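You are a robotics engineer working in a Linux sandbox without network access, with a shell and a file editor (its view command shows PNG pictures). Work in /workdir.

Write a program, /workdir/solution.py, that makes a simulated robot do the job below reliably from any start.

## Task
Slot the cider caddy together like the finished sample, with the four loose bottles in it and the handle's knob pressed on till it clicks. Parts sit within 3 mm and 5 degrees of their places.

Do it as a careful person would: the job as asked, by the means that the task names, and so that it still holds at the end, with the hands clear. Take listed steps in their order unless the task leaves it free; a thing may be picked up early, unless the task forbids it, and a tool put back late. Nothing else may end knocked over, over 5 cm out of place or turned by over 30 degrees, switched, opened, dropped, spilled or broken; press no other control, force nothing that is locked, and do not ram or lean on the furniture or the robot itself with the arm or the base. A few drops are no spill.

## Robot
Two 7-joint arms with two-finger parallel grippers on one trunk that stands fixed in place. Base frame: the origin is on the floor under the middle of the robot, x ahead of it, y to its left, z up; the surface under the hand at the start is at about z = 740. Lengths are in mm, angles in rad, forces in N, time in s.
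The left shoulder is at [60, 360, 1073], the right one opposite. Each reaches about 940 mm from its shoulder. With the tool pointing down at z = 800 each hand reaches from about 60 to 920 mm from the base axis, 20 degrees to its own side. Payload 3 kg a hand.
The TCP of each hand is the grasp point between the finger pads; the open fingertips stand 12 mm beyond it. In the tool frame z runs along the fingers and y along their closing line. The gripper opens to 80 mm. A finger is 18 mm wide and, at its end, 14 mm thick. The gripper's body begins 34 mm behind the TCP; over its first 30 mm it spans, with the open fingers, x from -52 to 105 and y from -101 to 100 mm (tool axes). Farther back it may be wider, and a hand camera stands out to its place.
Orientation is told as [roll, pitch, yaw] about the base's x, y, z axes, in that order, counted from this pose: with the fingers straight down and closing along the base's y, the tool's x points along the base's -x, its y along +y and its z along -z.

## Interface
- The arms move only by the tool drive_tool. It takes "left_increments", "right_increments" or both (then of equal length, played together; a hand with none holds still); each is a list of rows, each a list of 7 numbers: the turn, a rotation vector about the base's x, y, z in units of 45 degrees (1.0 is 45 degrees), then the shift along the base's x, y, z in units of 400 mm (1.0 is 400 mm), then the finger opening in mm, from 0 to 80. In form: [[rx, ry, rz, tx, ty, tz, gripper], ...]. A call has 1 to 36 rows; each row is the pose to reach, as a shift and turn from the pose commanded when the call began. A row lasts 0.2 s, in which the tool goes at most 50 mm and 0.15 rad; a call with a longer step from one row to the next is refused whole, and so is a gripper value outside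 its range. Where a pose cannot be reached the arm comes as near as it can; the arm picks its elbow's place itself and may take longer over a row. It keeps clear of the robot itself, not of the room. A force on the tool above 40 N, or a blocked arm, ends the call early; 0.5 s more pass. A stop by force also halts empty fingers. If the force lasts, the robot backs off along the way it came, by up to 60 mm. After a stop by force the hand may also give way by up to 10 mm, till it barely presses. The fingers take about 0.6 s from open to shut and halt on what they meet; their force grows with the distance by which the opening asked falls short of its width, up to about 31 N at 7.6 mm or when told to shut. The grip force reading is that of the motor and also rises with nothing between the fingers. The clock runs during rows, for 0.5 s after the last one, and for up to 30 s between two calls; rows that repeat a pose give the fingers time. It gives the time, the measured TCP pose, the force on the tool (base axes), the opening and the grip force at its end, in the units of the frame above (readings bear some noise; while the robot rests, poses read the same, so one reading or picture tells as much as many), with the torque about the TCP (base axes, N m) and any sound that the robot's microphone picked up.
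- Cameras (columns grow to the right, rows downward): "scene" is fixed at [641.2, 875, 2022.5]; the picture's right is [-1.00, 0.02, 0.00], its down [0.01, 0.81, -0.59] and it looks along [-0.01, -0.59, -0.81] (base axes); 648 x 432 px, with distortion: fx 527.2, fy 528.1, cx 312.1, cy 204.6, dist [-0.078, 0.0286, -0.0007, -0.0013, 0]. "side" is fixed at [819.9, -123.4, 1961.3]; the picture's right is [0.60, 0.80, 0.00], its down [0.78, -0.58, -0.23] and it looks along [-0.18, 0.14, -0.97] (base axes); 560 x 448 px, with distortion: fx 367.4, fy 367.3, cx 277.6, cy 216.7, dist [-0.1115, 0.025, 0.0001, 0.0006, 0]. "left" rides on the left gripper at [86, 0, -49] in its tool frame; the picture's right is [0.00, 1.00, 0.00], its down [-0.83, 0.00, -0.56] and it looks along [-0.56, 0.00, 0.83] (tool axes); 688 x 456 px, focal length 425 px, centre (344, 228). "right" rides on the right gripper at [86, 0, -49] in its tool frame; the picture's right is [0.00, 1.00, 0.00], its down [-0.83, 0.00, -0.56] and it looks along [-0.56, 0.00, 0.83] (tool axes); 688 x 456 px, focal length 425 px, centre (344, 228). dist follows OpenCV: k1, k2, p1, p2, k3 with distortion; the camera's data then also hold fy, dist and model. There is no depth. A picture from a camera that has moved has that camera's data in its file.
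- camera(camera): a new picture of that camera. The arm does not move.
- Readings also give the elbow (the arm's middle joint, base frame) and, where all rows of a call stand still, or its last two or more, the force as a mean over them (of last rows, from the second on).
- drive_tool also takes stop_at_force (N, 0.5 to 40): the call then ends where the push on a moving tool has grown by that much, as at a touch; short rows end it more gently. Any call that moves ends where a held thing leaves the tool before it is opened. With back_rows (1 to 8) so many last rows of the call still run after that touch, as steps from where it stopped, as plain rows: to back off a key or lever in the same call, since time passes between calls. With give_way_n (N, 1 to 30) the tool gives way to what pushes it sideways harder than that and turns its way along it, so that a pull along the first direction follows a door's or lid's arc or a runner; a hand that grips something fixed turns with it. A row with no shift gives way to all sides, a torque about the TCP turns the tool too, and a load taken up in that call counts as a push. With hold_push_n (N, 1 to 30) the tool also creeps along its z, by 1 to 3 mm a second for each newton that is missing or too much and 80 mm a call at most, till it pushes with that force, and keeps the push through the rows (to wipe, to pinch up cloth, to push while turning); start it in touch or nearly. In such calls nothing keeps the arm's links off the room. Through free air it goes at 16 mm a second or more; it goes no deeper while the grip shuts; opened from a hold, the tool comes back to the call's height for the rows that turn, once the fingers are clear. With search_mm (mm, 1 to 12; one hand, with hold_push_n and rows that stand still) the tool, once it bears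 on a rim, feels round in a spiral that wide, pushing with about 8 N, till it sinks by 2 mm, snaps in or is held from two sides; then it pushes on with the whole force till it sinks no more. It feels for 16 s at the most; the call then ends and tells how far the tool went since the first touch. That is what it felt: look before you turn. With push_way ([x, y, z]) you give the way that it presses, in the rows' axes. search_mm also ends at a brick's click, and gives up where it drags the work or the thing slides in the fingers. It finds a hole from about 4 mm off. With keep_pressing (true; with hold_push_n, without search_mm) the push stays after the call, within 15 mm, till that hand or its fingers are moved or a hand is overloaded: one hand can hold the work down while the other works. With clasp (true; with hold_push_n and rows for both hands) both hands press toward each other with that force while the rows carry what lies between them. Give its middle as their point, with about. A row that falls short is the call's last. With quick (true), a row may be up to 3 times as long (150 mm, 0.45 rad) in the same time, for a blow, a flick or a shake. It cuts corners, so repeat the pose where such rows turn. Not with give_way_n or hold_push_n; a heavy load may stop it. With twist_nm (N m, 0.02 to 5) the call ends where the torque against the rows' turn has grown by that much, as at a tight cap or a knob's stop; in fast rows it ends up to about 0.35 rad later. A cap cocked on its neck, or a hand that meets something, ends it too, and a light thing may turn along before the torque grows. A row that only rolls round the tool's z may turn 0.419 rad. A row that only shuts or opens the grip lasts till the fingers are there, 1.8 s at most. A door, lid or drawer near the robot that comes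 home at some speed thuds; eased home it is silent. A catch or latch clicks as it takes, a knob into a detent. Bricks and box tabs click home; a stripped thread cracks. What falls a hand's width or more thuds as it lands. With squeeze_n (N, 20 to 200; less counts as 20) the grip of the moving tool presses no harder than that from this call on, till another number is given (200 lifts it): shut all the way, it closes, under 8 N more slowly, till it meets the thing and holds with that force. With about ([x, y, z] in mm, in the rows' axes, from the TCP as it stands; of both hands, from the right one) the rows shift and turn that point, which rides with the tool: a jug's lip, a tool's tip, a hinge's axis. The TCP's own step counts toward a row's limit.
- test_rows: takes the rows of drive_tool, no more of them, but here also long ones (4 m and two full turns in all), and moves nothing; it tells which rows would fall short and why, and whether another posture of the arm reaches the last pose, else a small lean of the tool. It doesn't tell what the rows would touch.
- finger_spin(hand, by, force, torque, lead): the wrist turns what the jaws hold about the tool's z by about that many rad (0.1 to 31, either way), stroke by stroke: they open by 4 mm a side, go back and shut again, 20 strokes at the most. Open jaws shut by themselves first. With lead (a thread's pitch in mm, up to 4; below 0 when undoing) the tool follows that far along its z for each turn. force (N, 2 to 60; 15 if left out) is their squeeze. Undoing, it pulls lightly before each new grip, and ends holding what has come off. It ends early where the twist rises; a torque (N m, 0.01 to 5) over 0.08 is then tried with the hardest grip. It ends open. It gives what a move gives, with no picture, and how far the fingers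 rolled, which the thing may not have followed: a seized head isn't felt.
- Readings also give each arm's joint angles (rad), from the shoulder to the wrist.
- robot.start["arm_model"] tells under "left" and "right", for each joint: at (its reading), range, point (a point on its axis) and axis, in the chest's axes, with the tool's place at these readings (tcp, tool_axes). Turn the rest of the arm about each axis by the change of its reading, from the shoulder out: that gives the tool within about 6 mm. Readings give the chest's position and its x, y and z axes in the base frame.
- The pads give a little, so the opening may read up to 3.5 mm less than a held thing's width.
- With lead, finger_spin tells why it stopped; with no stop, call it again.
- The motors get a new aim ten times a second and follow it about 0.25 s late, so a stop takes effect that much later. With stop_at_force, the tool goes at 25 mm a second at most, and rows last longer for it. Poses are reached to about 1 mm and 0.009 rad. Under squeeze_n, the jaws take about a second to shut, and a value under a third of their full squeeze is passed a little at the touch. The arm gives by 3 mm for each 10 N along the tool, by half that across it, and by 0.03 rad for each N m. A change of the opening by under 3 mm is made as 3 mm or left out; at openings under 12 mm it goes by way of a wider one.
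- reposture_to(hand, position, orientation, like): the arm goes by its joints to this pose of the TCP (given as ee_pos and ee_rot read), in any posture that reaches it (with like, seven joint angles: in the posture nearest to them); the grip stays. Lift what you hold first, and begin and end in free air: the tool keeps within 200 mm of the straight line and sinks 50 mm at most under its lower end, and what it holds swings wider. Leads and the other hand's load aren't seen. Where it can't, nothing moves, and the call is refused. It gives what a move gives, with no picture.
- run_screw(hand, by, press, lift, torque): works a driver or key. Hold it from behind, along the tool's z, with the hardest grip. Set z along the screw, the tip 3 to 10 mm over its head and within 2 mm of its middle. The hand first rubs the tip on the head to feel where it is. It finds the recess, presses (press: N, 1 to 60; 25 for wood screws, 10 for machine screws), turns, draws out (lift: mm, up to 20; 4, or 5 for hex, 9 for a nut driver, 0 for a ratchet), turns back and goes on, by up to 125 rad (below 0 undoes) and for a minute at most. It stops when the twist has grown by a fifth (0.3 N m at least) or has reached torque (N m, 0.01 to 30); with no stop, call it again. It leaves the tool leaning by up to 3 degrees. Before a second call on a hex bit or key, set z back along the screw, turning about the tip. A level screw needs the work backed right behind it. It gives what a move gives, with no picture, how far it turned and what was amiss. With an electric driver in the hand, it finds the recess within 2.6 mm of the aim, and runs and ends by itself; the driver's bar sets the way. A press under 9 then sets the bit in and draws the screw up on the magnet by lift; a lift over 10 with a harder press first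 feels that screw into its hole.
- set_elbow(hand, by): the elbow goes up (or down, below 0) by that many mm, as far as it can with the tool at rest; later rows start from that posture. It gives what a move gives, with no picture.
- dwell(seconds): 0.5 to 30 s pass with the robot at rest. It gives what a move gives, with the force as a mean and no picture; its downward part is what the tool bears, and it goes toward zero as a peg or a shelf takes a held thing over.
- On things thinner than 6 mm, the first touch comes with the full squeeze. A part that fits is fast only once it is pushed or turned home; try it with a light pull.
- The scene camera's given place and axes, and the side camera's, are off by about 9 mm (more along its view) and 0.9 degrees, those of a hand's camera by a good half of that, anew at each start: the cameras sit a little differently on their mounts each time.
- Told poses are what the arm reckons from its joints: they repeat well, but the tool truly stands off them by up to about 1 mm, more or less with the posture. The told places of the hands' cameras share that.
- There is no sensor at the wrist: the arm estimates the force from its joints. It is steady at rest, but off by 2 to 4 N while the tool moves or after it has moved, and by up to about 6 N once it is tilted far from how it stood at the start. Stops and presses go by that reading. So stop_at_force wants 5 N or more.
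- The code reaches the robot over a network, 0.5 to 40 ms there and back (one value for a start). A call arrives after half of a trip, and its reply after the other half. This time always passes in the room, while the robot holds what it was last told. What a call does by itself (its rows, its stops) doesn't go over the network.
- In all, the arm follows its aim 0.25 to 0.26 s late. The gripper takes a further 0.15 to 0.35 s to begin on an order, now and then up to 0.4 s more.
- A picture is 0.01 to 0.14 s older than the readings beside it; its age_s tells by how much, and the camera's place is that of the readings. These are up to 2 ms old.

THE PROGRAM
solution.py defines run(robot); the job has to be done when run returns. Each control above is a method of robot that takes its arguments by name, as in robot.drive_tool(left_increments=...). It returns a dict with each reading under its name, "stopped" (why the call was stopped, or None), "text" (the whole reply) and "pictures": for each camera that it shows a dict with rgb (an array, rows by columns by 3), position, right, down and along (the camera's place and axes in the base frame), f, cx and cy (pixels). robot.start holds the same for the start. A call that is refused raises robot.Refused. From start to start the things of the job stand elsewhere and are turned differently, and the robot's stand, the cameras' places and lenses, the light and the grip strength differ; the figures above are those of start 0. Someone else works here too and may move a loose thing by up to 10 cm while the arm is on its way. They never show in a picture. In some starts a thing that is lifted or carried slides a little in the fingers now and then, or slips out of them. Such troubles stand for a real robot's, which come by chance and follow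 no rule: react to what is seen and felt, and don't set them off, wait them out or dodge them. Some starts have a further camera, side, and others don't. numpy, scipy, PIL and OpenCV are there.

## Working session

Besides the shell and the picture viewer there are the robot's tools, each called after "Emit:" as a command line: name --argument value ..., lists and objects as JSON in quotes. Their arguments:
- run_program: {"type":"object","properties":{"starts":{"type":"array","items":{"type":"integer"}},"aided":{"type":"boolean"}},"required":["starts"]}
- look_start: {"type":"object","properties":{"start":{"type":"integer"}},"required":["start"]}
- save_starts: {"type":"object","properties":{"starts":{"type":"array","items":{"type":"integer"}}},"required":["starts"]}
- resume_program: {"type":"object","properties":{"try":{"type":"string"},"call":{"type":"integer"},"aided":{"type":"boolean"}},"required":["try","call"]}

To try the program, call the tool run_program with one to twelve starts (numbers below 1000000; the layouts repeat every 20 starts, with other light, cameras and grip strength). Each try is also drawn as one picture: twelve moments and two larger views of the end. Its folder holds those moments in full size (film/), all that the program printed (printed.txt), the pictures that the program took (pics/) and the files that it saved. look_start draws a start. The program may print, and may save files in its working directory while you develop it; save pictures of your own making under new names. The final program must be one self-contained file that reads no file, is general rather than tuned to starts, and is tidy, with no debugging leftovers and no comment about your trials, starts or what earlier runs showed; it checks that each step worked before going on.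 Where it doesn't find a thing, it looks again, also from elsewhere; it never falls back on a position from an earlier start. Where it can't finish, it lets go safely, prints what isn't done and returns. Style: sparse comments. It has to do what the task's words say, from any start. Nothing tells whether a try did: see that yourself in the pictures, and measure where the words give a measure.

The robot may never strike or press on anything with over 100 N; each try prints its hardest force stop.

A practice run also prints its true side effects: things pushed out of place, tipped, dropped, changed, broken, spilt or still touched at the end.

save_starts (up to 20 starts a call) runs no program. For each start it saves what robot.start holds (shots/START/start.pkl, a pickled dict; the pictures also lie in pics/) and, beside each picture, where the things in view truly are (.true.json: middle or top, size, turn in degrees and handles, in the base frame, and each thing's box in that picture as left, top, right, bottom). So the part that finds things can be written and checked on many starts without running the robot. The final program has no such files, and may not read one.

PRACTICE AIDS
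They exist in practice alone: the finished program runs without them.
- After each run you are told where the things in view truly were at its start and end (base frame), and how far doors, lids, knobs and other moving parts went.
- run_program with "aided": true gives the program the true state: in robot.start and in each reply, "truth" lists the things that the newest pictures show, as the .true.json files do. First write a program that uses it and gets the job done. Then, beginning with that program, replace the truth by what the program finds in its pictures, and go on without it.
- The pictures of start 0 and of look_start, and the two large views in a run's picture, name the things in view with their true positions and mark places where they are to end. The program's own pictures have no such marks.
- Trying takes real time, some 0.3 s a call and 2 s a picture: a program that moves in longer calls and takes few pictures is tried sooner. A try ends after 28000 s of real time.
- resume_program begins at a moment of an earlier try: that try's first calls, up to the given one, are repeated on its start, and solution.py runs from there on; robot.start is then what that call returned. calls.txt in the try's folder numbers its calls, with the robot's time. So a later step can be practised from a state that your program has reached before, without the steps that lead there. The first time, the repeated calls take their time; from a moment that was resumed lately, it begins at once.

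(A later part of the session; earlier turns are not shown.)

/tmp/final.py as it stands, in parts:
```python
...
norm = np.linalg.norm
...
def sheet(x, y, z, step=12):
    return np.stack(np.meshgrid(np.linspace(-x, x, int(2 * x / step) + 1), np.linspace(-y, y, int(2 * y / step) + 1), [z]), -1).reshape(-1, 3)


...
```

Emit:
run_program --starts '[100,101,102,103,104,105]' --aided false

```text
start 100: the program ran to its end; ended at 1431 s after 895 calls; force stops 0; side effects: none; picture: runs/027_start100/film.png
truly, at the start (base frame, mm): caddy floor middle [581.0, -5.0, 754.0], turned 31.0 degrees; caddy divider middle [767.0, 176.0, 778.0], turned 16.0 degrees; caddy divider middle [761.0, -266.0, 778.0], turned -29.0 degrees; caddy end middle [736.0, 282.0, 849.0], turned 16.0 degrees; locking peg middle [668.0, -501.0, 766.0], turned 144.0 degrees; caddy rail middle [752.0, 229.0, 773.0], turned 16.0 degrees; caddy end middle [708.0, -362.0, 849.0], turned -29.0 degrees; locking peg middle [677.0, -442.0, 766.0], turned 10.0 degrees; caddy rail middle [735.0, -314.0, 773.0], turned -29.0 degrees; pear cider bottle middle [614.0, 423.0, 806.0], turned 5.0 degrees; pear cider bottle middle [817.0, 384.0, 806.0], turned 116.0 degrees; pear cider bottle middle [754.0, -522.0, 806.0], turned -82.0 degrees; pear cider bottle middle [776.0, -51.0, 806.0], turned -56.0 degrees; caddy handle middle [581.0, 277.0, 764.0], turned -21.0 degrees; handle knob middle [668.0, -185.0, 751.0], turned -102.0 degrees; handle rest middle [582.0, 276.0, 752.0], turned -111.0 degrees
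truly, at the end (base frame, mm): caddy floor middle [615.0, -16.0, 754.0], turned 90.0 degrees; caddy divider middle [615.0, -16.0, 798.0], turned -90.0 degrees; caddy divider middle [615.0, -16.0, 798.0], turned 0.0 degrees; caddy end middle [615.0, 56.0, 841.0], turned 0.0 degrees; locking peg middle [614.0, -106.0, 770.0], turned 179.0 degrees; caddy rail middle [546.0, -15.0, 815.0], turned -90.0 degrees; caddy end middle [615.0, -88.0, 841.0], turned 0.0 degrees; caddy rail middle [685.0, -16.0, 815.0], turned 90.0 degrees; pear cider bottle middle [582.0, 18.0, 834.0], turned -106.0 degrees; pear cider bottle middle [649.0, 17.0, 834.0], turned 40.0 degrees; pear cider bottle middle [580.0, -51.0, 834.0], turned 39.0 degrees; pear cider bottle middle [649.0, -52.0, 834.0], turned -159.0 degrees; caddy handle middle [616.0, -15.0, 919.0], turned 0.0 degrees; handle knob middle [615.0, -105.0, 919.0], turned 180.0 degrees
The knob clicked home.

start 101: the program ran to its end; ended at 1414 s after 833 calls; force stops 0; side effects: none; picture: runs/027_start101/film.png
truly, at the start (base frame, mm): caddy floor middle [689.0, 175.0, 754.0], turned -91.0 degrees; caddy divider middle [722.0, 349.0, 778.0], turned -27.0 degrees; caddy divider middle [656.0, -102.0, 778.0], turned 14.0 degrees; caddy end middle [772.0, 447.0, 849.0], turned -27.0 degrees; locking peg middle [652.0, -305.0, 766.0], turned 25.0 degrees; caddy rail middle [747.0, 398.0, 773.0], turned -27.0 degrees; caddy end middle [682.0, -208.0, 849.0], turned 14.0 degrees; locking peg middle [646.0, 23.0, 766.0], turned -97.0 degrees; caddy rail middle [669.0, -155.0, 773.0], turned 14.0 degrees; pear cider bottle middle [809.0, 587.0, 806.0], turned 87.0 degrees; pear cider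 bottle middle [716.0, 594.0, 806.0], turned 49.0 degrees; pear cider bottle middle [732.0, -361.0, 806.0], turned -143.0 degrees; pear cider bottle middle [812.0, -73.0, 806.0], turned -110.0 degrees; caddy handle middle [482.0, 370.0, 764.0], turned 20.0 degrees; handle knob middle [451.0, 88.0, 751.0], turned -176.0 degrees; handle rest middle [483.0, 370.0, 752.0], turned -70.0 degrees
truly, at the end (base frame, mm): caddy floor middle [598.0, 118.0, 754.0], turned -98.0 degrees; caddy divider middle [599.0, 118.0, 798.0], turned -98.0 degrees; caddy divider middle [599.0, 118.0, 798.0], turned -8.0 degrees; caddy end middle [608.0, 190.0, 841.0], turned -8.0 degrees; locking peg middle [586.0, 29.0, 770.0], turned -8.0 degrees; caddy rail middle [530.0, 128.0, 815.0], turned -98.0 degrees; caddy end middle [588.0, 47.0, 841.0], turned -8.0 degrees; locking peg middle [611.0, 206.0, 770.0], turned -8.0 degrees; caddy rail middle [666.0, 108.0, 815.0], turned 82.0 degrees; pear cider bottle middle [638.0, 148.0, 834.0], turned 133.0 degrees; pear cider bottle middle [568.0, 157.0, 834.0], turned -89.0 degrees; pear cider bottle middle [559.0, 88.0, 834.0], turned 65.0 degrees; pear cider bottle middle [628.0, 79.0, 834.0], turned 137.0 degrees; caddy handle middle [598.0, 120.0, 919.0], turned -8.0 degrees; handle knob middle [585.0, 30.0, 919.0], turned -8.0 degrees
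Setback: the bottle slipped out of the fingers.
The knob clicked home.

start 102: the program ran to its end; ended at 1304 s after 800 calls; force stops 0; side effects: none; picture: runs/027_start102/film.png
truly, at the start (base frame, mm): caddy floor middle [592.0, -71.0, 754.0], turned 166.0 degrees; caddy divider middle [787.0, 191.0, 778.0], turned -35.0 degrees; caddy divider middle [682.0, -216.0, 778.0], turned 14.0 degrees; caddy end middle [851.0, 281.0, 849.0], turned -35.0 degrees; locking peg middle [641.0, 51.0, 766.0], turned -52.0 degrees; caddy rail middle [819.0, 236.0, 773.0], turned -35.0 degrees; caddy end middle [709.0, -323.0, 849.0], turned 14.0 degrees; locking peg middle [538.0, -399.0, 766.0], turned -143.0 degrees; caddy rail middle [695.0, -270.0, 773.0], turned 14.0 degrees; pear cider bottle middle [627.0, 310.0, 806.0], turned 176.0 degrees; pear cider bottle middle [705.0, 414.0, 806.0], turned 24.0 degrees; pear cider bottle middle [724.0, -536.0, 806.0], turned -177.0 degrees; pear cider bottle middle [673.0, -442.0, 806.0], turned 127.0 degrees; caddy handle middle [511.0, 247.0, 764.0], turned 4.0 degrees; handle knob middle [540.0, -523.0, 751.0], turned 34.0 degrees; key holder middle [550.0, -240.0, 755.0], turned -90.0 degrees
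truly, at the end (base frame, mm): caddy floor middle [647.0, 30.0, 754.0], turned -98.0 degrees; caddy divider middle [648.0, 30.0, 798.0], turned -98.0 degrees; caddy divider middle [648.0, 31.0, 798.0], turned -8.0 degrees; caddy end middle [657.0, 103.0, 841.0], turned -8.0 degrees; locking peg middle [660.0, 119.0, 770.0], turned -7.0 degrees; caddy rail middle [716.0, 21.0, 815.0], turned -98.0 degrees; caddy end middle [638.0, -41.0, 841.0], turned -8.0 degrees; locking peg middle [635.0, -58.0, 770.0], turned -8.0 degrees; caddy rail middle [579.0, 40.0, 815.0], turned 82.0 degrees; pear cider bottle middle [618.0, 71.0, 834.0], turned 67.0 degrees; pear cider bottle middle [687.0, 59.0, 834.0], turned 142.0 degrees; pear cider bottle middle [676.0, -8.0, 834.0], turned -95.0 degrees; pear cider bottle middle [609.0, 1.0, 834.0], turned -122.0 degrees; caddy handle middle [647.0, 32.0, 919.0], turned -8.0 degrees; handle knob middle [635.0, -58.0, 919.0], turned 172.0 degrees
The knob clicked home.

start 103: the program ran to its end; ended at 1836 s after 1054 calls; force stops 0; side effects: none; picture: runs/027_start103/film.png
truly, at the start (base frame, mm): caddy floor middle [514.0, -80.0, 754.0], turned 8.0 degrees; caddy divider middle [647.0, 211.0, 778.0], turned -33.0 degrees; caddy divider middle [659.0, -211.0, 778.0], turned 2.0 degrees; caddy end middle [707.0, 303.0, 849.0], turned -33.0 degrees; locking peg middle [574.0, 51.0, 766.0], turned -7.0 degrees; caddy rail middle [677.0, 257.0, 773.0], turned -33.0 degrees; caddy end middle [663.0, -321.0, 849.0], turned 2.0 degrees; locking peg middle [449.0, -380.0, 766.0], turned -131.0 degrees; caddy rail middle [661.0, -266.0, 773.0], turned 2.0 degrees; pear cider bottle middle [744.0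, 450.0, 806.0], turned 153.0 degrees; pear cider bottle middle [509.0, 380.0, 806.0], turned 147.0 degrees; pear cider bottle middle [727.0, -406.0, 806.0], turned -161.0 degrees; pear cider bottle middle [573.0, -420.0, 806.0], turned -114.0 degrees; caddy handle middle [485.0, 117.0, 764.0], turned 14.0 degrees; handle knob middle [666.0, -517.0, 751.0], turned 42.0 degrees; key holder middle [500.0, -240.0, 755.0], turned -90.0 degrees
truly, at the end (base frame, mm): caddy floor middle [623.0, -9.0, 754.0], turned -106.0 degrees; caddy divider middle [623.0, -9.0, 798.0], turned -107.0 degrees; caddy divider middle [623.0, -9.0, 798.0], turned -17.0 degrees; caddy end middle [644.0, 60.0, 841.0], turned -16.0 degrees; locking peg middle [648.0, 77.0, 770.0], turned -16.0 degrees; caddy rail middle [691.0, -29.0, 815.0], turned -106.0 degrees; caddy end middle [604.0, -79.0, 841.0], turned -16.0 degrees; caddy rail middle [558.0, 10.0, 815.0], turned 74.0 degrees; pear cider bottle middle [599.0, 33.0, 834.0], turned 28.0 degrees; pear cider bottle middle [666.0, 14.0, 834.0], turned 41.0 degrees; pear cider bottle middle [580.0, -32.0, 834.0], turned -71.0 degrees; pear cider bottle middle [647.0, -52.0, 834.0], turned -53.0 degrees; caddy handle middle [625.0, -9.0, 919.0], turned -16.0 degrees; handle knob middle [600.0, -96.0, 919.0], turned 164.0 degrees
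Setback: the floor is not where it was.
Setback: the handle is not where it was.
Setback: the handle does not go in.
The knob clicked home.

start 104: the program ran to its end; ended at 1444 s after 870 calls; force stops 0; side effects: none; picture: runs/027_start104/film.png
truly, at the start (base frame, mm): caddy floor middle [553.0, 45.0, 754.0], turned 149.0 degrees; caddy divider middle [780.0, 242.0, 778.0], turned 39.0 degrees; caddy divider middle [645.0, -134.0, 778.0], turned 28.0 degrees; caddy end middle [711.0, 328.0, 849.0], turned 39.0 degrees; locking peg middle [417.0, -170.0, 766.0], turned -74.0 degrees; caddy rail middle [746.0, 285.0, 773.0], turned 39.0 degrees; caddy end middle [697.0, -231.0, 849.0], turned 28.0 degrees; locking peg middle [552.0, -118.0, 766.0], turned -108.0 degrees; caddy rail middle [671.0, -182.0, 773.0], turned 28.0 degrees; pear cider bottle middle [565.0, 443.0, 806.0], turned -107.0 degrees; pear cider bottle middle [763.0, 524.0, 806.0], turned -10.0 degrees; pear cider bottle middle [645.0, -389.0, 806.0], turned -23.0 degrees; pear cider bottle middle [848.0, -351.0, 806.0], turned 97.0 degrees; caddy handle middle [496.0, 289.0, 764.0], turned -8.0 degrees; handle knob middle [775.0, -360.0, 751.0], turned -149.0 degrees; key holder middle [500.0, -190.0, 755.0], turned -90.0 degrees
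truly, at the end (base frame, mm): caddy floor middle [558.0, 63.0, 754.0], turned 58.0 degrees; caddy divider middle [558.0, 64.0, 798.0], turned -122.0 degrees; caddy divider middle [558.0, 65.0, 798.0], turned -32.0 degrees; caddy end middle [596.0, 124.0, 841.0], turned -32.0 degrees; locking peg middle [511.0, -13.0, 770.0], turned -31.0 degrees; caddy rail middle [617.0, 27.0, 815.0], turned -122.0 degrees; caddy end middle [521.0, 1.0, 841.0], turned -32.0 degrees; locking peg middle [605.0, 139.0, 770.0], turned 148.0 degrees; caddy rail middle [500.0, 99.0, 815.0], turned 58.0 degrees; pear cider bottle middle [607.0, 74.0, 834.0], turned 114.0 degrees; pear cider bottle middle [546.0, 111.0, 834.0], turned -159.0 degrees; pear cider bottle middle [510.0, 52.0, 834.0], turned 52.0 degrees; pear cider bottle middle [570.0, 14.0, 834.0], turned -21.0 degrees; caddy handle middle [559.0, 63.0, 919.0], turned -31.0 degrees; handle knob middle [512.0, -14.0, 919.0], turned -31.0 degrees
The knob clicked home.

start 105: the program ran to its end; ended at 1287 s after 778 calls; force stops 0; side effects: none; picture: runs/027_start105/film.png
truly, at the start (base frame, mm): caddy floor middle [584.0, -97.0, 754.0], turned -9.0 degrees; caddy divider middle [698.0, 128.0, 778.0], turned 1.0 degrees; caddy divider middle [653.0, -280.0, 778.0], turned -5.0 degrees; caddy end middle [696.0, 238.0, 849.0], turned 1.0 degrees; locking peg middle [495.0, -423.0, 766.0], turned -156.0 degrees; caddy rail middle [697.0, 183.0, 773.0], turned 1.0 degrees; caddy end middle [643.0, -390.0, 849.0], turned -5.0 degrees; locking peg middle [841.0, -283.0, 766.0], turned -2.0 degrees; caddy rail middle [648.0, -335.0, 773.0], turned -5.0 degrees; pear cider bottle middle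 [738.0, 357.0, 806.0], turned -39.0 degrees; pear cider bottle middle [504.0, 346.0, 806.0], turned 114.0 degrees; pear cider bottle middle [617.0, -517.0, 806.0], turned 73.0 degrees; pear cider bottle middle [406.0, -211.0, 806.0], turned -25.0 degrees; caddy handle middle [478.0, 107.0, 764.0], turned 1.0 degrees; handle knob middle [736.0, -470.0, 751.0], turned 18.0 degrees; grooved holder middle [697.0, 183.0, 754.0], turned -89.0 degrees
truly, at the end (base frame, mm): caddy floor middle [574.0, -57.0, 754.0], turned 50.0 degrees; caddy divider middle [575.0, -57.0, 798.0], turned -130.0 degrees; caddy divider middle [575.0, -56.0, 798.0], turned -40.0 degrees; caddy end middle [621.0, -2.0, 841.0], turned -40.0 degrees; locking peg middle [631.0, 12.0, 770.0], turned -41.0 degrees; caddy rail middle [627.0, -102.0, 815.0], turned -130.0 degrees; caddy end middle [528.0, -112.0, 841.0], turned -40.0 degrees; locking peg middle [516.0, -125.0, 770.0], turned -40.0 degrees; caddy rail middle [522.0, -13.0, 815.0], turned 50.0 degrees; pear cider bottle middle [569.0, -9.0, 834.0], turned 177.0 degrees; pear cider bottle middle [624.0, -52.0, 834.0], turned -6.0 degrees; pear cider bottle middle [526.0, -61.0, 834.0], turned 155.0 degrees; pear cider bottle middle [576.0, -106.0, 834.0], turned -109.0 degrees; caddy handle middle [576.0, -57.0, 919.0], turned -40.0 degrees; handle knob middle [518.0, -125.0, 919.0], turned 140.0 degrees
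The knob clicked home.
```

```bash
cd /workdir && ls runs/027_start100 && for s in 100 101 102 103 104 105; do echo "== $s"; cat runs/027_start$s/printed.txt; done; cat te.py | head -60
```

```text
calls.txt
film
film.png
pics
printed.txt
solution.py
== 100
The knob clicked home.
== 101
Setback: the bottle slipped out of the fingers.
The knob clicked home.
== 102
The knob clicked home.
== 103
Setback: the floor is not where it was.
Setback: the handle is not where it was.
Setback: the handle does not go in.
The knob clicked home.
== 104
The knob clicked home.
== 105
The knob clicked home.
# te.py run start [calls...] : true errors of the parts in the floor's frame (latest truth of each thing up to that call)
import pickle,sys,numpy as np
def errors(log,upto):
    seen={}
    for n,kw,o in log[:upto+1]:
        if o and o.get('truth'):
            for t in o['truth']:
                key=t['name']
                L=seen.setdefault(key,[])
                L[:]=[x for x in L if np.linalg.norm(np.subtract(x['centre'],t['centre']))>25 or (key=='caddy divider' and abs(x['tilt']-t['tilt'])>90)]+[t]
    f=seen['caddy floor'][-1];a=np.radians(f['yaw']);
    if np.sin(a)<0: a+=np.pi
    R=np.array([[np.cos(a),np.sin(a),0],[-np.sin(a),np.cos(a),0],[0,0,1]]);c=np.r_[f['centre'][:2],740]
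    nom={'caddy end':[(s*72.3,0,101.2) for s in(1,-1)],'caddy rail':[(0,s*69.2,75) for s in(1,-1)],'caddy divider':[(0,0,58)],'locking peg':[(s*88.9,0,29) for s in(1,-1)],
     'pear cider bottle':[(s*34.8,t*34.8,94) for s in(1,-1) for t in(1,-1)],'caddy handle':[(0.8,0,180)],'handle knob':[(-88.9,0,180)]}
    out=[]
    for name,ps in nom.items():
        for p in ps:
            best=[(R@(np.array(t['centre'])-c)-p,t) for t in seen.get(name,[])]
            for d,t in [b for b in best if np.linalg.norm(b[0])<14][-2 if name=='caddy divider' else -1:]:
                out.append('%s(%s) t%d'%(name.split()[-1][:4],' '.join('%.1f'%v for v in d),min(t['tilt']%90,-t['tilt']%90)))
    return out
if __name__=='__main__':
    log=pickle.load(open('/workdir/runs/%03d_start%s/log.pkl'%(int(sys.argv[1]),sys.argv[2]),'rb'))
    for k in map(int,sys.argv[3:] or [len(log)]): print(k,*errors(log,k))
```

View /workdir/runs/027_start103/film.png

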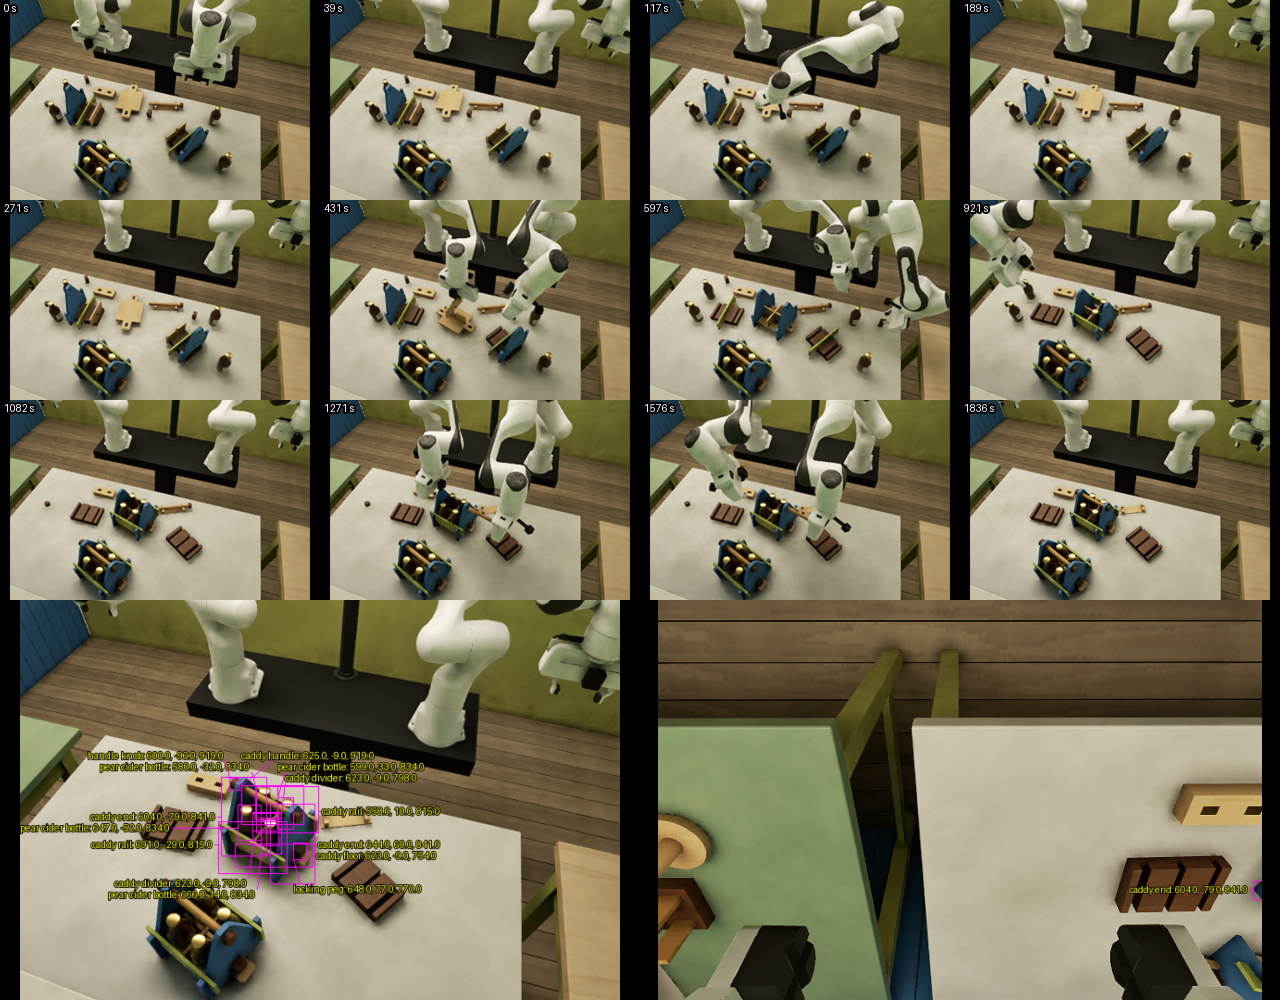

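```bash
cd /workdir && mkdir -p ends && cat > chk.py <<'EOF'
# chk.py file : lines "start: <end truth text>" -> errors in the floor's frame
import re,sys,numpy as np
nom={'end':[(s*72.3,0,841.2) for s in(1,-1)],'rail':[(0,s*69.2,815) for s in(1,-1)],'divider':[(0,0,798)],'peg':[(s*88.9,0,769.5) for s in(1,-1)],
     'bottle':[(s*34.8,t*34.8,834) for s in(1,-1) for t in(1,-1)],'handle':[(s*0.8,0,919.5) for s in (1,-1)],'knob':[(s*88.9,0,919.5) for s in (1,-1)]}
want=dict(end=2,rail=2,divider=2,peg=2,bottle=4,handle=1,knob=1)
for line in open(sys.argv[1]):
    if ':' not in line: continue
    st,txt=line.split(':',1)
    items=[(n.split()[-1],np.array(eval(c)),float(a)) for n,c,a in re.findall(r'([a-z ]+?) middle (\[[^\]]*\]), turned (-?[\d.]+)',txt)]
    f=[i for i in items if i[0]=='floor'][0]
    best=None
    for d in np.arange(-0.5,0.51,0.1):
        a=np.radians(f[2]+d);R=np.array([[np.cos(a),np.sin(a),0],[-np.sin(a),np.cos(a),0],[0,0,1]]);c=np.r_[f[1][:2],0]
        out=[]
        for n,p,y in items:
            if n in nom:
                e=min((R@(p-c)-q for q in nom[n]),key=np.linalg.norm)
                out.append((n,np.linalg.norm(e),0 if n=='bottle' else abs((y-f[2]+45)%90-45)))
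        s=sum(o[1]**2 for o in out)
        if best is None or s<best[0]: best=(s,out)
    out=best[1]
    miss={k:v-sum(o[0]==k for o in out) for k,v in want.items() if sum(o[0]==k for o in out)<v}
    print(st,'max %.1f mm %.0f deg |'%(max(o[1] for o in out),max(o[2] for o in out)),' '.join('%s %.1f'%(o[0][:3],o[1]) for o in out),'| not listed:',miss)
EOF
cat > ends/027.txt <<'EOF'
100: caddy floor middle [615.0, -16.0, 754.0], turned 90.0 degrees; caddy divider middle [615.0, -16.0, 798.0], turned -90.0 degrees; caddy divider middle [615.0, -16.0, 798.0], turned 0.0 degrees; caddy end middle [615.0, 56.0, 841.0], turned 0.0 degrees; locking peg middle [614.0, -106.0, 770.0], turned 179.0 degrees; caddy rail middle [546.0, -15.0, 815.0], turned -90.0 degrees; caddy end middle [615.0, -88.0, 841.0], turned 0.0 degrees; caddy rail middle [685.0, -16.0, 815.0], turned 90.0 degrees; pear cider bottle middle [582.0, 18.0, 834.0], turned -106.0 degrees; pear cider bottle middle [649.0, 17.0, 834.0], turned 40.0 degrees; pear cider bottle middle [580.0, -51.0, 834.0], turned 39.0 degrees; pear cider bottle middle [649.0, -52.0, 834.0], turned -159.0 degrees; caddy handle middle [616.0, -15.0, 919.0], turned 0.0 degrees; handle knob middle [615.0, -105.0, 919.0], turned 180.0 degrees
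101: caddy floor middle [598.0, 118.0, 754.0], turned -98.0 degrees; caddy divider middle [599.0, 118.0, 798.0], turned -98.0 degrees; caddy divider middle [599.0, 118.0, 798.0], turned -8.0 degrees; caddy end middle [608.0, 190.0, 841.0], turned -8.0 degrees; locking peg middle [586.0, 29.0, 770.0], turned -8.0 degrees; caddy rail middle [530.0, 128.0, 815.0], turned -98.0 degrees; caddy end middle [588.0, 47.0, 841.0], turned -8.0 degrees; locking peg middle [611.0, 206.0, 770.0], turned -8.0 degrees; caddy rail middle [666.0, 108.0, 815.0], turned 82.0 degrees; pear cider bottle middle [638.0, 148.0, 834.0], turned 133.0 degrees; pear cider bottle middle [568.0, 157.0, 834.0], turned -89.0 degrees; pear cider bottle middle [559.0, 88.0, 834.0], turned 65.0 degrees; pear cider bottle middle [628.0, 79.0, 834.0], turned 137.0 degrees; caddy handle middle [598.0, 120.0, 919.0], turned -8.0 degrees; handle knob middle [585.0, 30.0, 919.0], turned -8.0 degrees
102: caddy floor middle [647.0, 30.0, 754.0], turned -98.0 degrees; caddy divider middle [648.0, 30.0, 798.0], turned -98.0 degrees; caddy divider middle [648.0, 31.0, 798.0], turned -8.0 degrees; caddy end middle [657.0, 103.0, 841.0], turned -8.0 degrees; locking peg middle [660.0, 119.0, 770.0], turned -7.0 degrees; caddy rail middle [716.0, 21.0, 815.0], turned -98.0 degrees; caddy end middle [638.0, -41.0, 841.0], turned -8.0 degrees; locking peg middle [635.0, -58.0, 770.0], turned -8.0 degrees; caddy rail middle [579.0, 40.0, 815.0], turned 82.0 degrees; pear cider bottle middle [618.0, 71.0, 834.0], turned 67.0 degrees; pear cider bottle middle [687.0, 59.0, 834.0], turned 142.0 degrees; pear cider bottle middle [676.0, -8.0, 834.0], turned -95.0 degrees; pear cider bottle middle [609.0, 1.0, 834.0], turned -122.0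 degrees; caddy handle middle [647.0, 32.0, 919.0], turned -8.0 degrees; handle knob middle [635.0, -58.0, 919.0], turned 172.0 degrees
103: caddy floor middle [623.0, -9.0, 754.0], turned -106.0 degrees; caddy divider middle [623.0, -9.0, 798.0], turned -107.0 degrees; caddy divider middle [623.0, -9.0, 798.0], turned -17.0 degrees; caddy end middle [644.0, 60.0, 841.0], turned -16.0 degrees; locking peg middle [648.0, 77.0, 770.0], turned -16.0 degrees; caddy rail middle [691.0, -29.0, 815.0], turned -106.0 degrees; caddy end middle [604.0, -79.0, 841.0], turned -16.0 degrees; caddy rail middle [558.0, 10.0, 815.0], turned 74.0 degrees; pear cider bottle middle [599.0, 33.0, 834.0], turned 28.0 degrees; pear cider bottle middle [666.0, 14.0, 834.0], turned 41.0 degrees; pear cider bottle middle [580.0, -32.0, 834.0], turned -71.0 degrees; pear cider bottle middle [647.0, -52.0, 834.0], turned -53.0 degrees; caddy handle middle [625.0, -9.0, 919.0], turned -16.0 degrees; handle knob middle [600.0, -96.0, 919.0], turned 164.0 degrees
104: caddy floor middle [558.0, 63.0, 754.0], turned 58.0 degrees; caddy divider middle [558.0, 64.0, 798.0], turned -122.0 degrees; caddy divider middle [558.0, 65.0, 798.0], turned -32.0 degrees; caddy end middle [596.0, 124.0, 841.0], turned -32.0 degrees; locking peg middle [511.0, -13.0, 770.0], turned -31.0 degrees; caddy rail middle [617.0, 27.0, 815.0], turned -122.0 degrees; caddy end middle [521.0, 1.0, 841.0], turned -32.0 degrees; locking peg middle [605.0, 139.0, 770.0], turned 148.0 degrees; caddy rail middle [500.0, 99.0, 815.0], turned 58.0 degrees; pear cider bottle middle [607.0, 74.0, 834.0], turned 114.0 degrees; pear cider bottle middle [546.0, 111.0, 834.0], turned -159.0 degrees; pear cider bottle middle [510.0, 52.0,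 834.0], turned 52.0 degrees; pear cider bottle middle [570.0, 14.0, 834.0], turned -21.0 degrees; caddy handle middle [559.0, 63.0, 919.0], turned -31.0 degrees; handle knob middle [512.0, -14.0, 919.0], turned -31.0 degrees
105: caddy floor middle [574.0, -57.0, 754.0], turned 50.0 degrees; caddy divider middle [575.0, -57.0, 798.0], turned -130.0 degrees; caddy divider middle [575.0, -56.0, 798.0], turned -40.0 degrees; caddy end middle [621.0, -2.0, 841.0], turned -40.0 degrees; locking peg middle [631.0, 12.0, 770.0], turned -41.0 degrees; caddy rail middle [627.0, -102.0, 815.0], turned -130.0 degrees; caddy end middle [528.0, -112.0, 841.0], turned -40.0 degrees; locking peg middle [516.0, -125.0, 770.0], turned -40.0 degrees; caddy rail middle [522.0, -13.0, 815.0], turned 50.0 degrees; pear cider bottle middle [569.0, -9.0, 834.0], turned 177.0 degrees; pear cider bottle middle [624.0, -52.0, 834.0], turned -6.0 degrees; pear cider bottle middle [526.0, -61.0, 834.0], turned 155.0 degrees; pear cider bottle middle [576.0, -106.0, 834.0], turned -109.0 degrees; caddy handle middle [576.0, -57.0, 919.0], turned -40.0 degrees; handle knob middle [518.0, -125.0, 919.0], turned 140.0 degrees
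EOF
python3 chk.py ends/027.txt; for s in 100 103; do ls runs/027_start$s/pics | grep png | tail -14 | tr '\n' ' '; echo; done; df -h /workdir | tail -1
```

```text
100 max 1.9 mm 1 deg | div 0.0 div 0.0 end 0.6 peg 1.3 rai 0.6 end 0.6 rai 0.9 bot 1.9 bot 1.9 bot 0.4 bot 1.1 han 1.1 kno 0.8 | not listed: {'peg': 1}
101 max 1.3 mm 0 deg | div 1.0 div 1.0 end 0.5 peg 1.2 rai 0.6 end 0.6 peg 0.7 rai 0.6 bot 0.8 bot 0.6 bot 0.6 bot 0.6 han 1.3 kno 0.7 | not listed: {}
102 max 1.8 mm 1 deg | div 1.0 div 1.4 end 1.4 peg 1.3 rai 0.8 end 1.2 peg 0.6 rai 0.6 bot 1.8 bot 0.9 bot 1.4 bot 1.4 han 1.3 kno 0.6 | not listed: {}
103 max 2.2 mm 1 deg | div 0.0 div 0.0 end 1.2 peg 0.9 rai 1.7 end 1.1 rai 1.5 bot 1.1 bot 0.9 bot 0.9 bot 0.1 han 2.0 kno 2.2 | not listed: {'peg': 1}
104 max 2.0 mm 1 deg | div 1.0 div 2.0 end 0.7 peg 0.8 rai 0.2 end 0.9 peg 0.8 rai 1.0 bot 1.2 bot 0.5 bot 0.5 bot 1.3 han 1.0 kno 1.4 | not listed: {}
105 max 2.2 mm 1 deg | div 1.0 div 1.4 end 0.6 peg 1.1 rai 0.4 end 0.7 peg 0.9 rai 1.1 bot 1.3 bot 1.3 bot 1.1 bot 2.2 han 1.7 kno 1.4 | not listed: {}
875_right.png 876_left.png 881_right.png 882_left.png 887_right.png 888_left.png 917_right.png 918_left.png 929_right.png 930_left.png 935_right.png 938_right.png 943_left.png 946_left.png 
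946_left.png 947_right.png 956_left.png 957_right.png 964_left.png 965_right.png 973_left.png 975_left.png 986_left.png 987_right.png 990_left.png 991_right.png 995_left.png 996_right.png 
/dev/vda        252G  5.6G   76G   7% /
```

```bash
cd /workdir && sed -n 420,900p src/h_job.py
```

```text
            self.floor = self.loose(FLOOR)[0]
            self.site, self.to_slide = self.choose_site()
        if any(self.shift(thing) for thing in self.crowd(self.site)):
            return
        for stand, goal in self.to_slide.items():
            if norm(stand.p - goal[:3, 3]) < 6 or self.slide(stand, goal):
                del self.to_slide[stand]
            return
        plan = self.plan(self.floor, self.site, UP, limit=20)
        if not self.stands_at(self.site):
            if not plan.arm:
                raise Stuck("no way to move the caddy's floor")
            self.pick(plan)
            return self.set_down(plan.arm, self.site @ plan.put)
        self.floor.T = nearest_twin(FLOOR, self.floor.T, self.site)
        self.laid = True

    def tool_for(self, arm, seat, twin, step):
        return shifted(self.goal(seat) @ twin, step) @ inv(arm.hold)

    def look(self, arm):
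        views = [arm.snap(), arm.other.snap()]
        self.watch(arm, views)
        if arm.held.shape is not BOTTLE or arm.held.p[2] > TABLE + 60:
            self.watch_load(arm, views)

    def watch_seat(self, arm, seat, twin):
        self.send_watcher(arm, self.goal(seat), self.going(self.tool_for(arm, seat, twin, 0 * Z), self.way(seat)))

    def line_up(self, arm, seat, twin, step):
        """Brings the held part to an offset from its place, by what both cameras have just shown."""
        for _ in range(3):
            tool = self.tool_for(arm, seat, twin, step)
            shift, degrees = gap(arm.held.T, tool @ arm.hold)
            arm.settle(tool)
            if shift < 2 and degrees < 1:
                return
            self.look(arm)

    def push_home(self, arm, seat, twin, aside=0 * Z):
        """Takes the held part the last of its way; returns whether it got there."""
        if seat.shape is KNOB:
            return self.press(arm, seat, twin)
        if seat.shape is HANDLE:
            self.back_up(arm, -END_X - 6, -1, 32, self.tool_for(arm, seat, twin, 0 * Z))
        if seat.shape is END and arm.held.p[2] > TABLE + 3:
            arm.feel(-11 * Z, 6, 1.0)
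            arm.settle(shifted(arm.T, 0.2 * Z))
        extra, force, near = {END: (2.5, 7, 2.2), HANDLE: (0.0, 14, 2.2)}.get(seat.shape, (1.0, 7, 11))
        for _ in range(2):
            home = (self.goal(seat)[:3, 3] + aside - arm.held.p) * [1, 1, seat.shape is not END]
            arm.feel(home + extra * self.inward(seat), force, 2.5)
            self.look(arm)
            short = self.short(seat, arm.held)
            note("pushed", arm.force, arm.other.force, short)
            if not 2.2 < short < 6:
                break
        if seat.shape is HANDLE:
            self.stand_off(arm.other, -1)
            self.watch_seat(arm, seat, twin)
        return short < near

    def draw_back(self, arm, seat, step):
        """Draws the held part straight back to an offset from its place."""
        arm.feel(self.short(seat, arm.held, step) * self.inward(seat), 10)
        self.look(arm)
        if self.short(seat, arm.held, step) < -6:
            thing = arm.held
            self.let_go(arm)
            raise Lost(thing, "is stuck on its way in")

    def insert(self, arm, seat, twin, station=0):
        """Takes the held part in from a station of its way; where it catches, draws it back and tries a little aside."""
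        asides = list(ASIDE)
        self.look(arm)
        self.mind_hold(arm, self.goal(seat) @ twin)
        while asides:
            aside = self.floor.T[:3, :3] @ np.roll([*asides[0], 0], int(seat.shape in (END, HANDLE, KNOB)))
            self.line_up(arm, seat, twin, self.way(seat)[station] + aside)
            if station == len(seat.way) - 1:
                if self.push_home(arm, seat, twin, aside):
                    return
            else:
                step = self.way(seat)[station + 1]
                arm.feel((self.tool_for(arm, seat, twin, step + aside) - arm.T)[:3, 3], 7)
                self.look(arm)
                if self.short(seat, arm.held, step) < 4:
                    station += 1
                    continue
            note("caught", station)
            asides.pop(0)
            self.draw_back(arm, seat, self.way(seat)[station])
        arm.move(self.tool_for(arm, seat, twin, self.way(seat)[0]), speed=6)
        raise Trouble(f"the {seat.shape.name} does not go in")

    def back_up(self, arm, x, side, opening, last):
        """Sets the other hand's fingers against the caddy on the handle's line, at x from this side; arm will get as far as last."""
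        other, out = arm.other, side * self.floor.T[:3, 0]

        def stand(off, yaw):
            return hand_pose(apply(self.floor.T, (x, 0, HOLE_Z)) + (9.3 + off) * out, heading(self.floor.T) + yaw, 0, PAD)

        tools, their = [stand(0, yaw) for yaw in (0, 180)], (last, arm.chain.solve([last])[0][0])
        q, awkward = other.chain.solve(tools)
        yaw = 180 * np.argmin(awkward + [8 * ramp(other.apart(T, joints, opening, their=their), 40, 0) for T, joints in zip(tools, q)])
        off = next((off for off in range(12, 60, 4) if other.room(stand(off, yaw), self.caddy(), opening) > 6), 12)
        other.travel(shifted(stand(off, yaw), 45 * Z), opening)
        other.move(stand(off, yaw), speed=10)
        self.look(arm)
        other.settle(stand(off, yaw))
        other.feel(-off * out, 10, 2)
        note("backed up", yaw, off, step_between(stand(0, yaw), other.T))

    def stand_off(self, arm, side):
        arm.move(shifted(arm.T, 12 * side * self.floor.T[:3, 0]), speed=4)
        arm.move(shifted(arm.T, 45 * Z), speed=12)

    def squeeze(self, arm, seat):
        """Brings both hands together along the handle, a little at a time, till the knob clicks or the push is too hard."""
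        other, inward = arm.other, self.inward(seat)
        line, stand, idle = arm.T[:3, 3], other.T[:3, 3], (other.force - arm.force) @ inward / 2
        for _ in range(70):
            push, yielded = (other.force - arm.force) @ inward / 2 - idle, (other.T[:3, 3] - stand) @ inward
            astray = np.cross(inward, np.cross(arm.T[:3, 3] - line, inward))
            note("press", round(push, 1), round(yielded, 1), round(self.short(seat, arm.held), 1), astray, arm.force, other.force, arm.width)
            if push > 32 or self.short(seat, arm.held) < -9:
                break
            reply = arm.drive_both(shifted(arm.aim, (1.0 if yielded < 1 else 0.4) * inward - 0.5 * astray),
                                   shifted(other.aim, -np.clip(0.5 * yielded + 0.3 * (push > 2), 0, 1) * inward))
            if clicked(reply):
                return True
        return False

    def press(self, arm, seat, twin):
        """Presses the knob on with the other hand behind the handle, then stands the ends upright; returns whether it clicked."""
        other, inward, home = arm.other, self.inward(seat), self.tool_for(arm, seat, twin, 0 * Z)
        if self.clicked:
            arm.settle(home)
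        else:
            self.back_up(arm, seat.anchors[0].T[0, 3], 1, 0, home)
            self.look(arm)
            reply = arm.drive(arm.paced([self.tool_for(arm, seat, twin, -5 * inward)], 2), stop_at_force=8)
            self.clicked = clicked(reply) or (self.short(seat, arm.held) < 9 and self.squeeze(arm, seat))
            arm.drive_both(arm.T, shifted(other.T, 0.5 * inward))
            self.stand_off(other, 1)
        if self.clicked:
            self.back_up(arm, END_X - 6, -1, 32, arm.T)
            self.stand_off(other, -1)
        self.watch_seat(arm, seat, twin)
        return self.clicked

    def leave(self, arm, seat):
        """Lets go of a part in its place and measures how it sits."""
        thing = arm.held
        self.let_go(arm)
        seat.thing, thing.T = thing, self.goal(seat)
        play = {thing: 2 * PLAY[thing.shape]}
        if not shows(self.watch(arm, [arm.snap(), arm.other.snap()], play), thing):
            thing.T = self.goal(seat)
            if not may_be_there(self.watch(arm, self.look_round([thing], 170 + thing.shape.radius, 2), play), thing):
                seat.thing = None
                raise Lost(thing)
        note("placed", thing.name, self.error(seat), step_between(self.floor.T @ seat.T, thing.T) * [1, 1, 1, 57, 57, 57])

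    def fill(self, seat, plan):
        arm = plan.arm
        note("fill", plan.thing.name, arm.side + "+" * bool(plan.giver), round(plan.cost, 1), plan.grasp.T[:3, 3], plan.grasp.T[:3, 2])
        self.pick(plan)
        arm.travel(self.tool_for(arm, seat, plan.put, self.way(seat)[0]))
        self.watch_seat(arm, seat, plan.put)
        self.insert(arm, seat, plan.put)
        self.leave(arm, seat)

    def correct(self, seat):
        """Takes hold of a part that sits askew or short of its place and eases it home."""
        thing, far = seat.thing, self.short(seat, seat.thing) > 6
        seat.corrections += 1
        plan = self.plan(thing, self.goal(seat), self.way(seat) if far else [], limit=14, arms=self.arms_for(seat))
        note("correct", thing.name, self.error(seat), plan.cost)
        if not plan.arm:
            return
        self.inspected = 0
        arm, twin = plan.arm, inv(self.goal(seat)) @ nearest_twin(seat.shape, self.goal(seat), thing.T @ plan.taken)
        self.take_hold(plan)
        seat.thing = None
        self.watch_seat(arm, seat, twin)
        self.look(arm)
        back = max(self.short(seat, thing), -3 * self.inward(seat)[2])
        arm.settle(self.tool_for(arm, seat, twin, -back * self.inward(seat)))
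        if not self.push_home(arm, seat, twin) and far:
            self.draw_back(arm, seat, self.way(seat)[-1])
            self.insert(arm, seat, twin, len(seat.way) - 1)
        self.leave(arm, seat)

    def inspect(self):
        """Measures every part of the caddy from four sides."""
        views = self.look_round(self.caddy(), 300, 4)
        self.watch(self.right, views, {t: 2 * PLAY[t.shape] for t in self.caddy() if not self.hidden(t)})
        self.inspected = len(self.caddy())
        note("inspect", *[f"{s.shape.name} {self.error(s)[0]:.1f}/{self.error(s)[1]:.1f}" for s in self.seats if s.thing])

    def make_way(self, plan, in_hand=False):
        return bool(plan.arm) and self.clear(self.sweep(plan, in_hand), plan.thing)

    def serve(self, seat, plan):
        if plan.arm:
            self.fill(seat, plan)
        return bool(plan.arm)

    def work_on(self, seat):
        """Fills a seat, else makes room for that or brings a part within better reach; returns whether anything was done."""
        parts, goal, way = self.loose(seat.shape), self.goal(seat), self.way(seat)

        def handover(ignored):
            return min((self.plan_handover(t, goal, way, ignored, arms=self.arms_for(seat)) for t in parts), key=lambda plan: plan.cost)

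        if self.serve(seat, self.plan_seat(seat)) or self.make_way(self.plan_seat(seat, self.small())):
            return True
        onwards = self.onwards(seat)
        return bool(onwards) and (
            self.make_way(onwards[0], in_hand=True)
            or (seat.shape not in BOARDS and any(self.regrasp(t, onwards) for t in parts))
            or self.serve(seat, self.plan_seat(seat, leeway=6)) or self.serve(seat, handover(()))
            or (seat.shape in BOARDS and any(self.regrasp(t, onwards) for t in parts))
            or any(self.regrasp(t, onwards, both_hands=True) for t in parts)
            or any(self.make_way(plan) for t in parts for arm in self.arms for plan in self.takes(arm, t, self.small())[:1])
            or self.serve(seat, self.plan_seat(seat, leeway=20)) or any(self.drag(t) for t in parts)
            or any(self.clear([Thing(SPACE, at(*t.middle[:2], TABLE))], t) for t in parts) or any(self.drag(t, True) for t in parts))

    def advance(self):
        """Does the next step; returns False when none is left."""
        if not self.laid:
            self.lay_floor()
            return True
        seats, self.site = self.open_seats(), self.floor.T
        if (not seats or seats[0].shape is HANDLE) and self.inspected != len(self.caddy()):
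            self.inspect()
        for seat in self.seats:
            if seat.thing and seat.corrections < 2 and not self.sits(seat):
                self.correct(seat)
                return True
        if seats and not any(self.work_on(seat) for seat in seats):
            raise Stuck(f"no way to bring the {seats[0].shape.name} to its place")
        return bool(seats)

    def put_away(self, arm):
        """Puts down what an arm holds, wherever there is room."""
        thing, arm.grasp = arm.held, Grasp(inv(arm.hold), arm.grasp.width)
        arm.feel(40 * Z, 10, 5)
        self.park(arm.other)
        for lie in lies(thing.shape):
            for spot in self.spots(thing, lie, [Thing(WORK, self.site)]):
                twin = self.putting(arm, arm.grasp, thing.shape, spot, UP, arm.obstacles())[1]
                if twin is not None:
                    with suppress(NoWay):
                        return self.set_down(arm, spot @ twin)
        raise Stuck(f"no place to put the {thing.name} down")

    def free_hands(self):
        """Empties the hands and lifts them clear."""
        for arm in sorted(self.arms, key=lambda arm: bool(arm.held)):
            if arm.held and not self.adopt(arm.held):
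                self.put_away(arm)
            elif arm.opening == 0 and arm.width > 3:
                arm.held = None
                arm.grip(min(arm.width + 14, 80))
            if arm.T[2, 3] < TABLE + 260:
                arm.feel(-50 * arm.T[:3, 2], 10, 5)
                arm.feel(Z * max(1, TABLE + 260 - arm.T[2, 3]), 10, 5)

    def recover(self):
        """Frees the hands and finds what is missing, and whatever that has knocked."""
        self.free_hands()
        sought = []
        while self.missing:
            thing, point = self.missing[0], self.missing[0].middle
            for seat in self.seats:
                seat.thing = None if seat.thing is thing else seat.thing
            views = self.find_caddy() if thing is self.floor and len(self.caddy()) > 1 else self.find_again(thing)
            self.adopt(thing)
            sought.append(self.missing.pop(0))
            self.missing += [t for t in self.review(point, views) if t not in sought + self.missing]

    def learn_from(self, trouble):
        """Notes what has to be sought, and shuns a grasp that has failed."""
        plan, self.attempt = self.attempt, None
        if isinstance(trouble, Lost) and trouble.thing not in self.missing:
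            self.missing.append(trouble.thing)
        if plan and not (isinstance(trouble, Slipped) and plan.grasp in GRASPS[plan.thing.shape]):
            self.misses.update([(plan.thing, plan.arm), (plan.thing, plan.arm, plan.grasp)])

    def build(self):
        troubled, setbacks = False, 0
        for _ in range(90):
            try:
                if troubled or self.missing:
                    self.recover()
                troubled, self.attempt, self.known_takes = False, None, {}
                if not self.advance():
                    return
            except Trouble as trouble:
                print(f"Setback: {trouble}.")
                note("TROUBLE", trouble)
                self.learn_from(trouble)
                troubled, setbacks = True, setbacks + 1
                if setbacks > 20:
                    break
        raise Stuck("too many setbacks")

    def withdraw(self):
        """Lets go of what is still held, on whatever lies below, and takes both hands clear."""
        with suppress(Trouble, Stuck):
            self.free_hands()
        for arm in self.arms:
            with suppress(Trouble):
                if arm.held:
                    arm.feel(Z * (TABLE - arm.T[2, 3]), 6)
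                    self.let_go(arm)
        for arm in self.arms:
            with suppress(Trouble):
                self.park(arm)

    def report(self):
        for seat in self.seats:
            if not seat.thing:
                print(f"Not done: one {seat.shape.name} is not in the caddy.")
            elif np.any(np.array(self.error(seat)) > (3, 5)):
                print(f"Not done: one {seat.shape.name} sits %.1f mm and %.1f degrees off its place." % self.error(seat))
        print("The knob clicked home." if self.clicked else "Not done: the knob has not clicked home.")


def run(robot):
    job = Job(robot)
    try:
        job.survey()
        job.build()
    except Exception as reason:
        print(f"Cannot go on: {reason}.")
    job.withdraw()
    job.report()
```

```bash
cd /workdir && cat > sheet.py <<'EOF'
# sheet.py run start n : last n pictures of a run in one sheet
import sys,glob,re
from PIL import Image
d='/workdir/runs/%03d_start%s/pics/'%(int(sys.argv[1]),sys.argv[2])
fs=sorted(glob.glob(d+'*.png'),key=lambda f:int(re.findall(r'(\d+)_\w+\.png',f)[0]))
a=int(sys.argv[3]);b=int(sys.argv[4]) if len(sys.argv)>4 else 0
fs=fs[len(fs)-a:len(fs)-b]
W,H=688,456;c=2
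im=Image.new('RGB',(W*c,H*((len(fs)+c-1)//c)))
for i,f in enumerate(fs): im.paste(Image.open(f).convert('RGB'),(i%c*W,i//c*H))
im.save('/tmp/sheet%s.png'%sys.argv[2]);print([f.split('/')[-1] for f in fs])
EOF
python3 sheet.py 27 100 4; python3 sheet.py 27 103 4
```

```text
['935_right.png', '938_right.png', '943_left.png', '946_left.png']
['1100_right.png', '1103_right.png', '1108_left.png', '1111_left.png']
```

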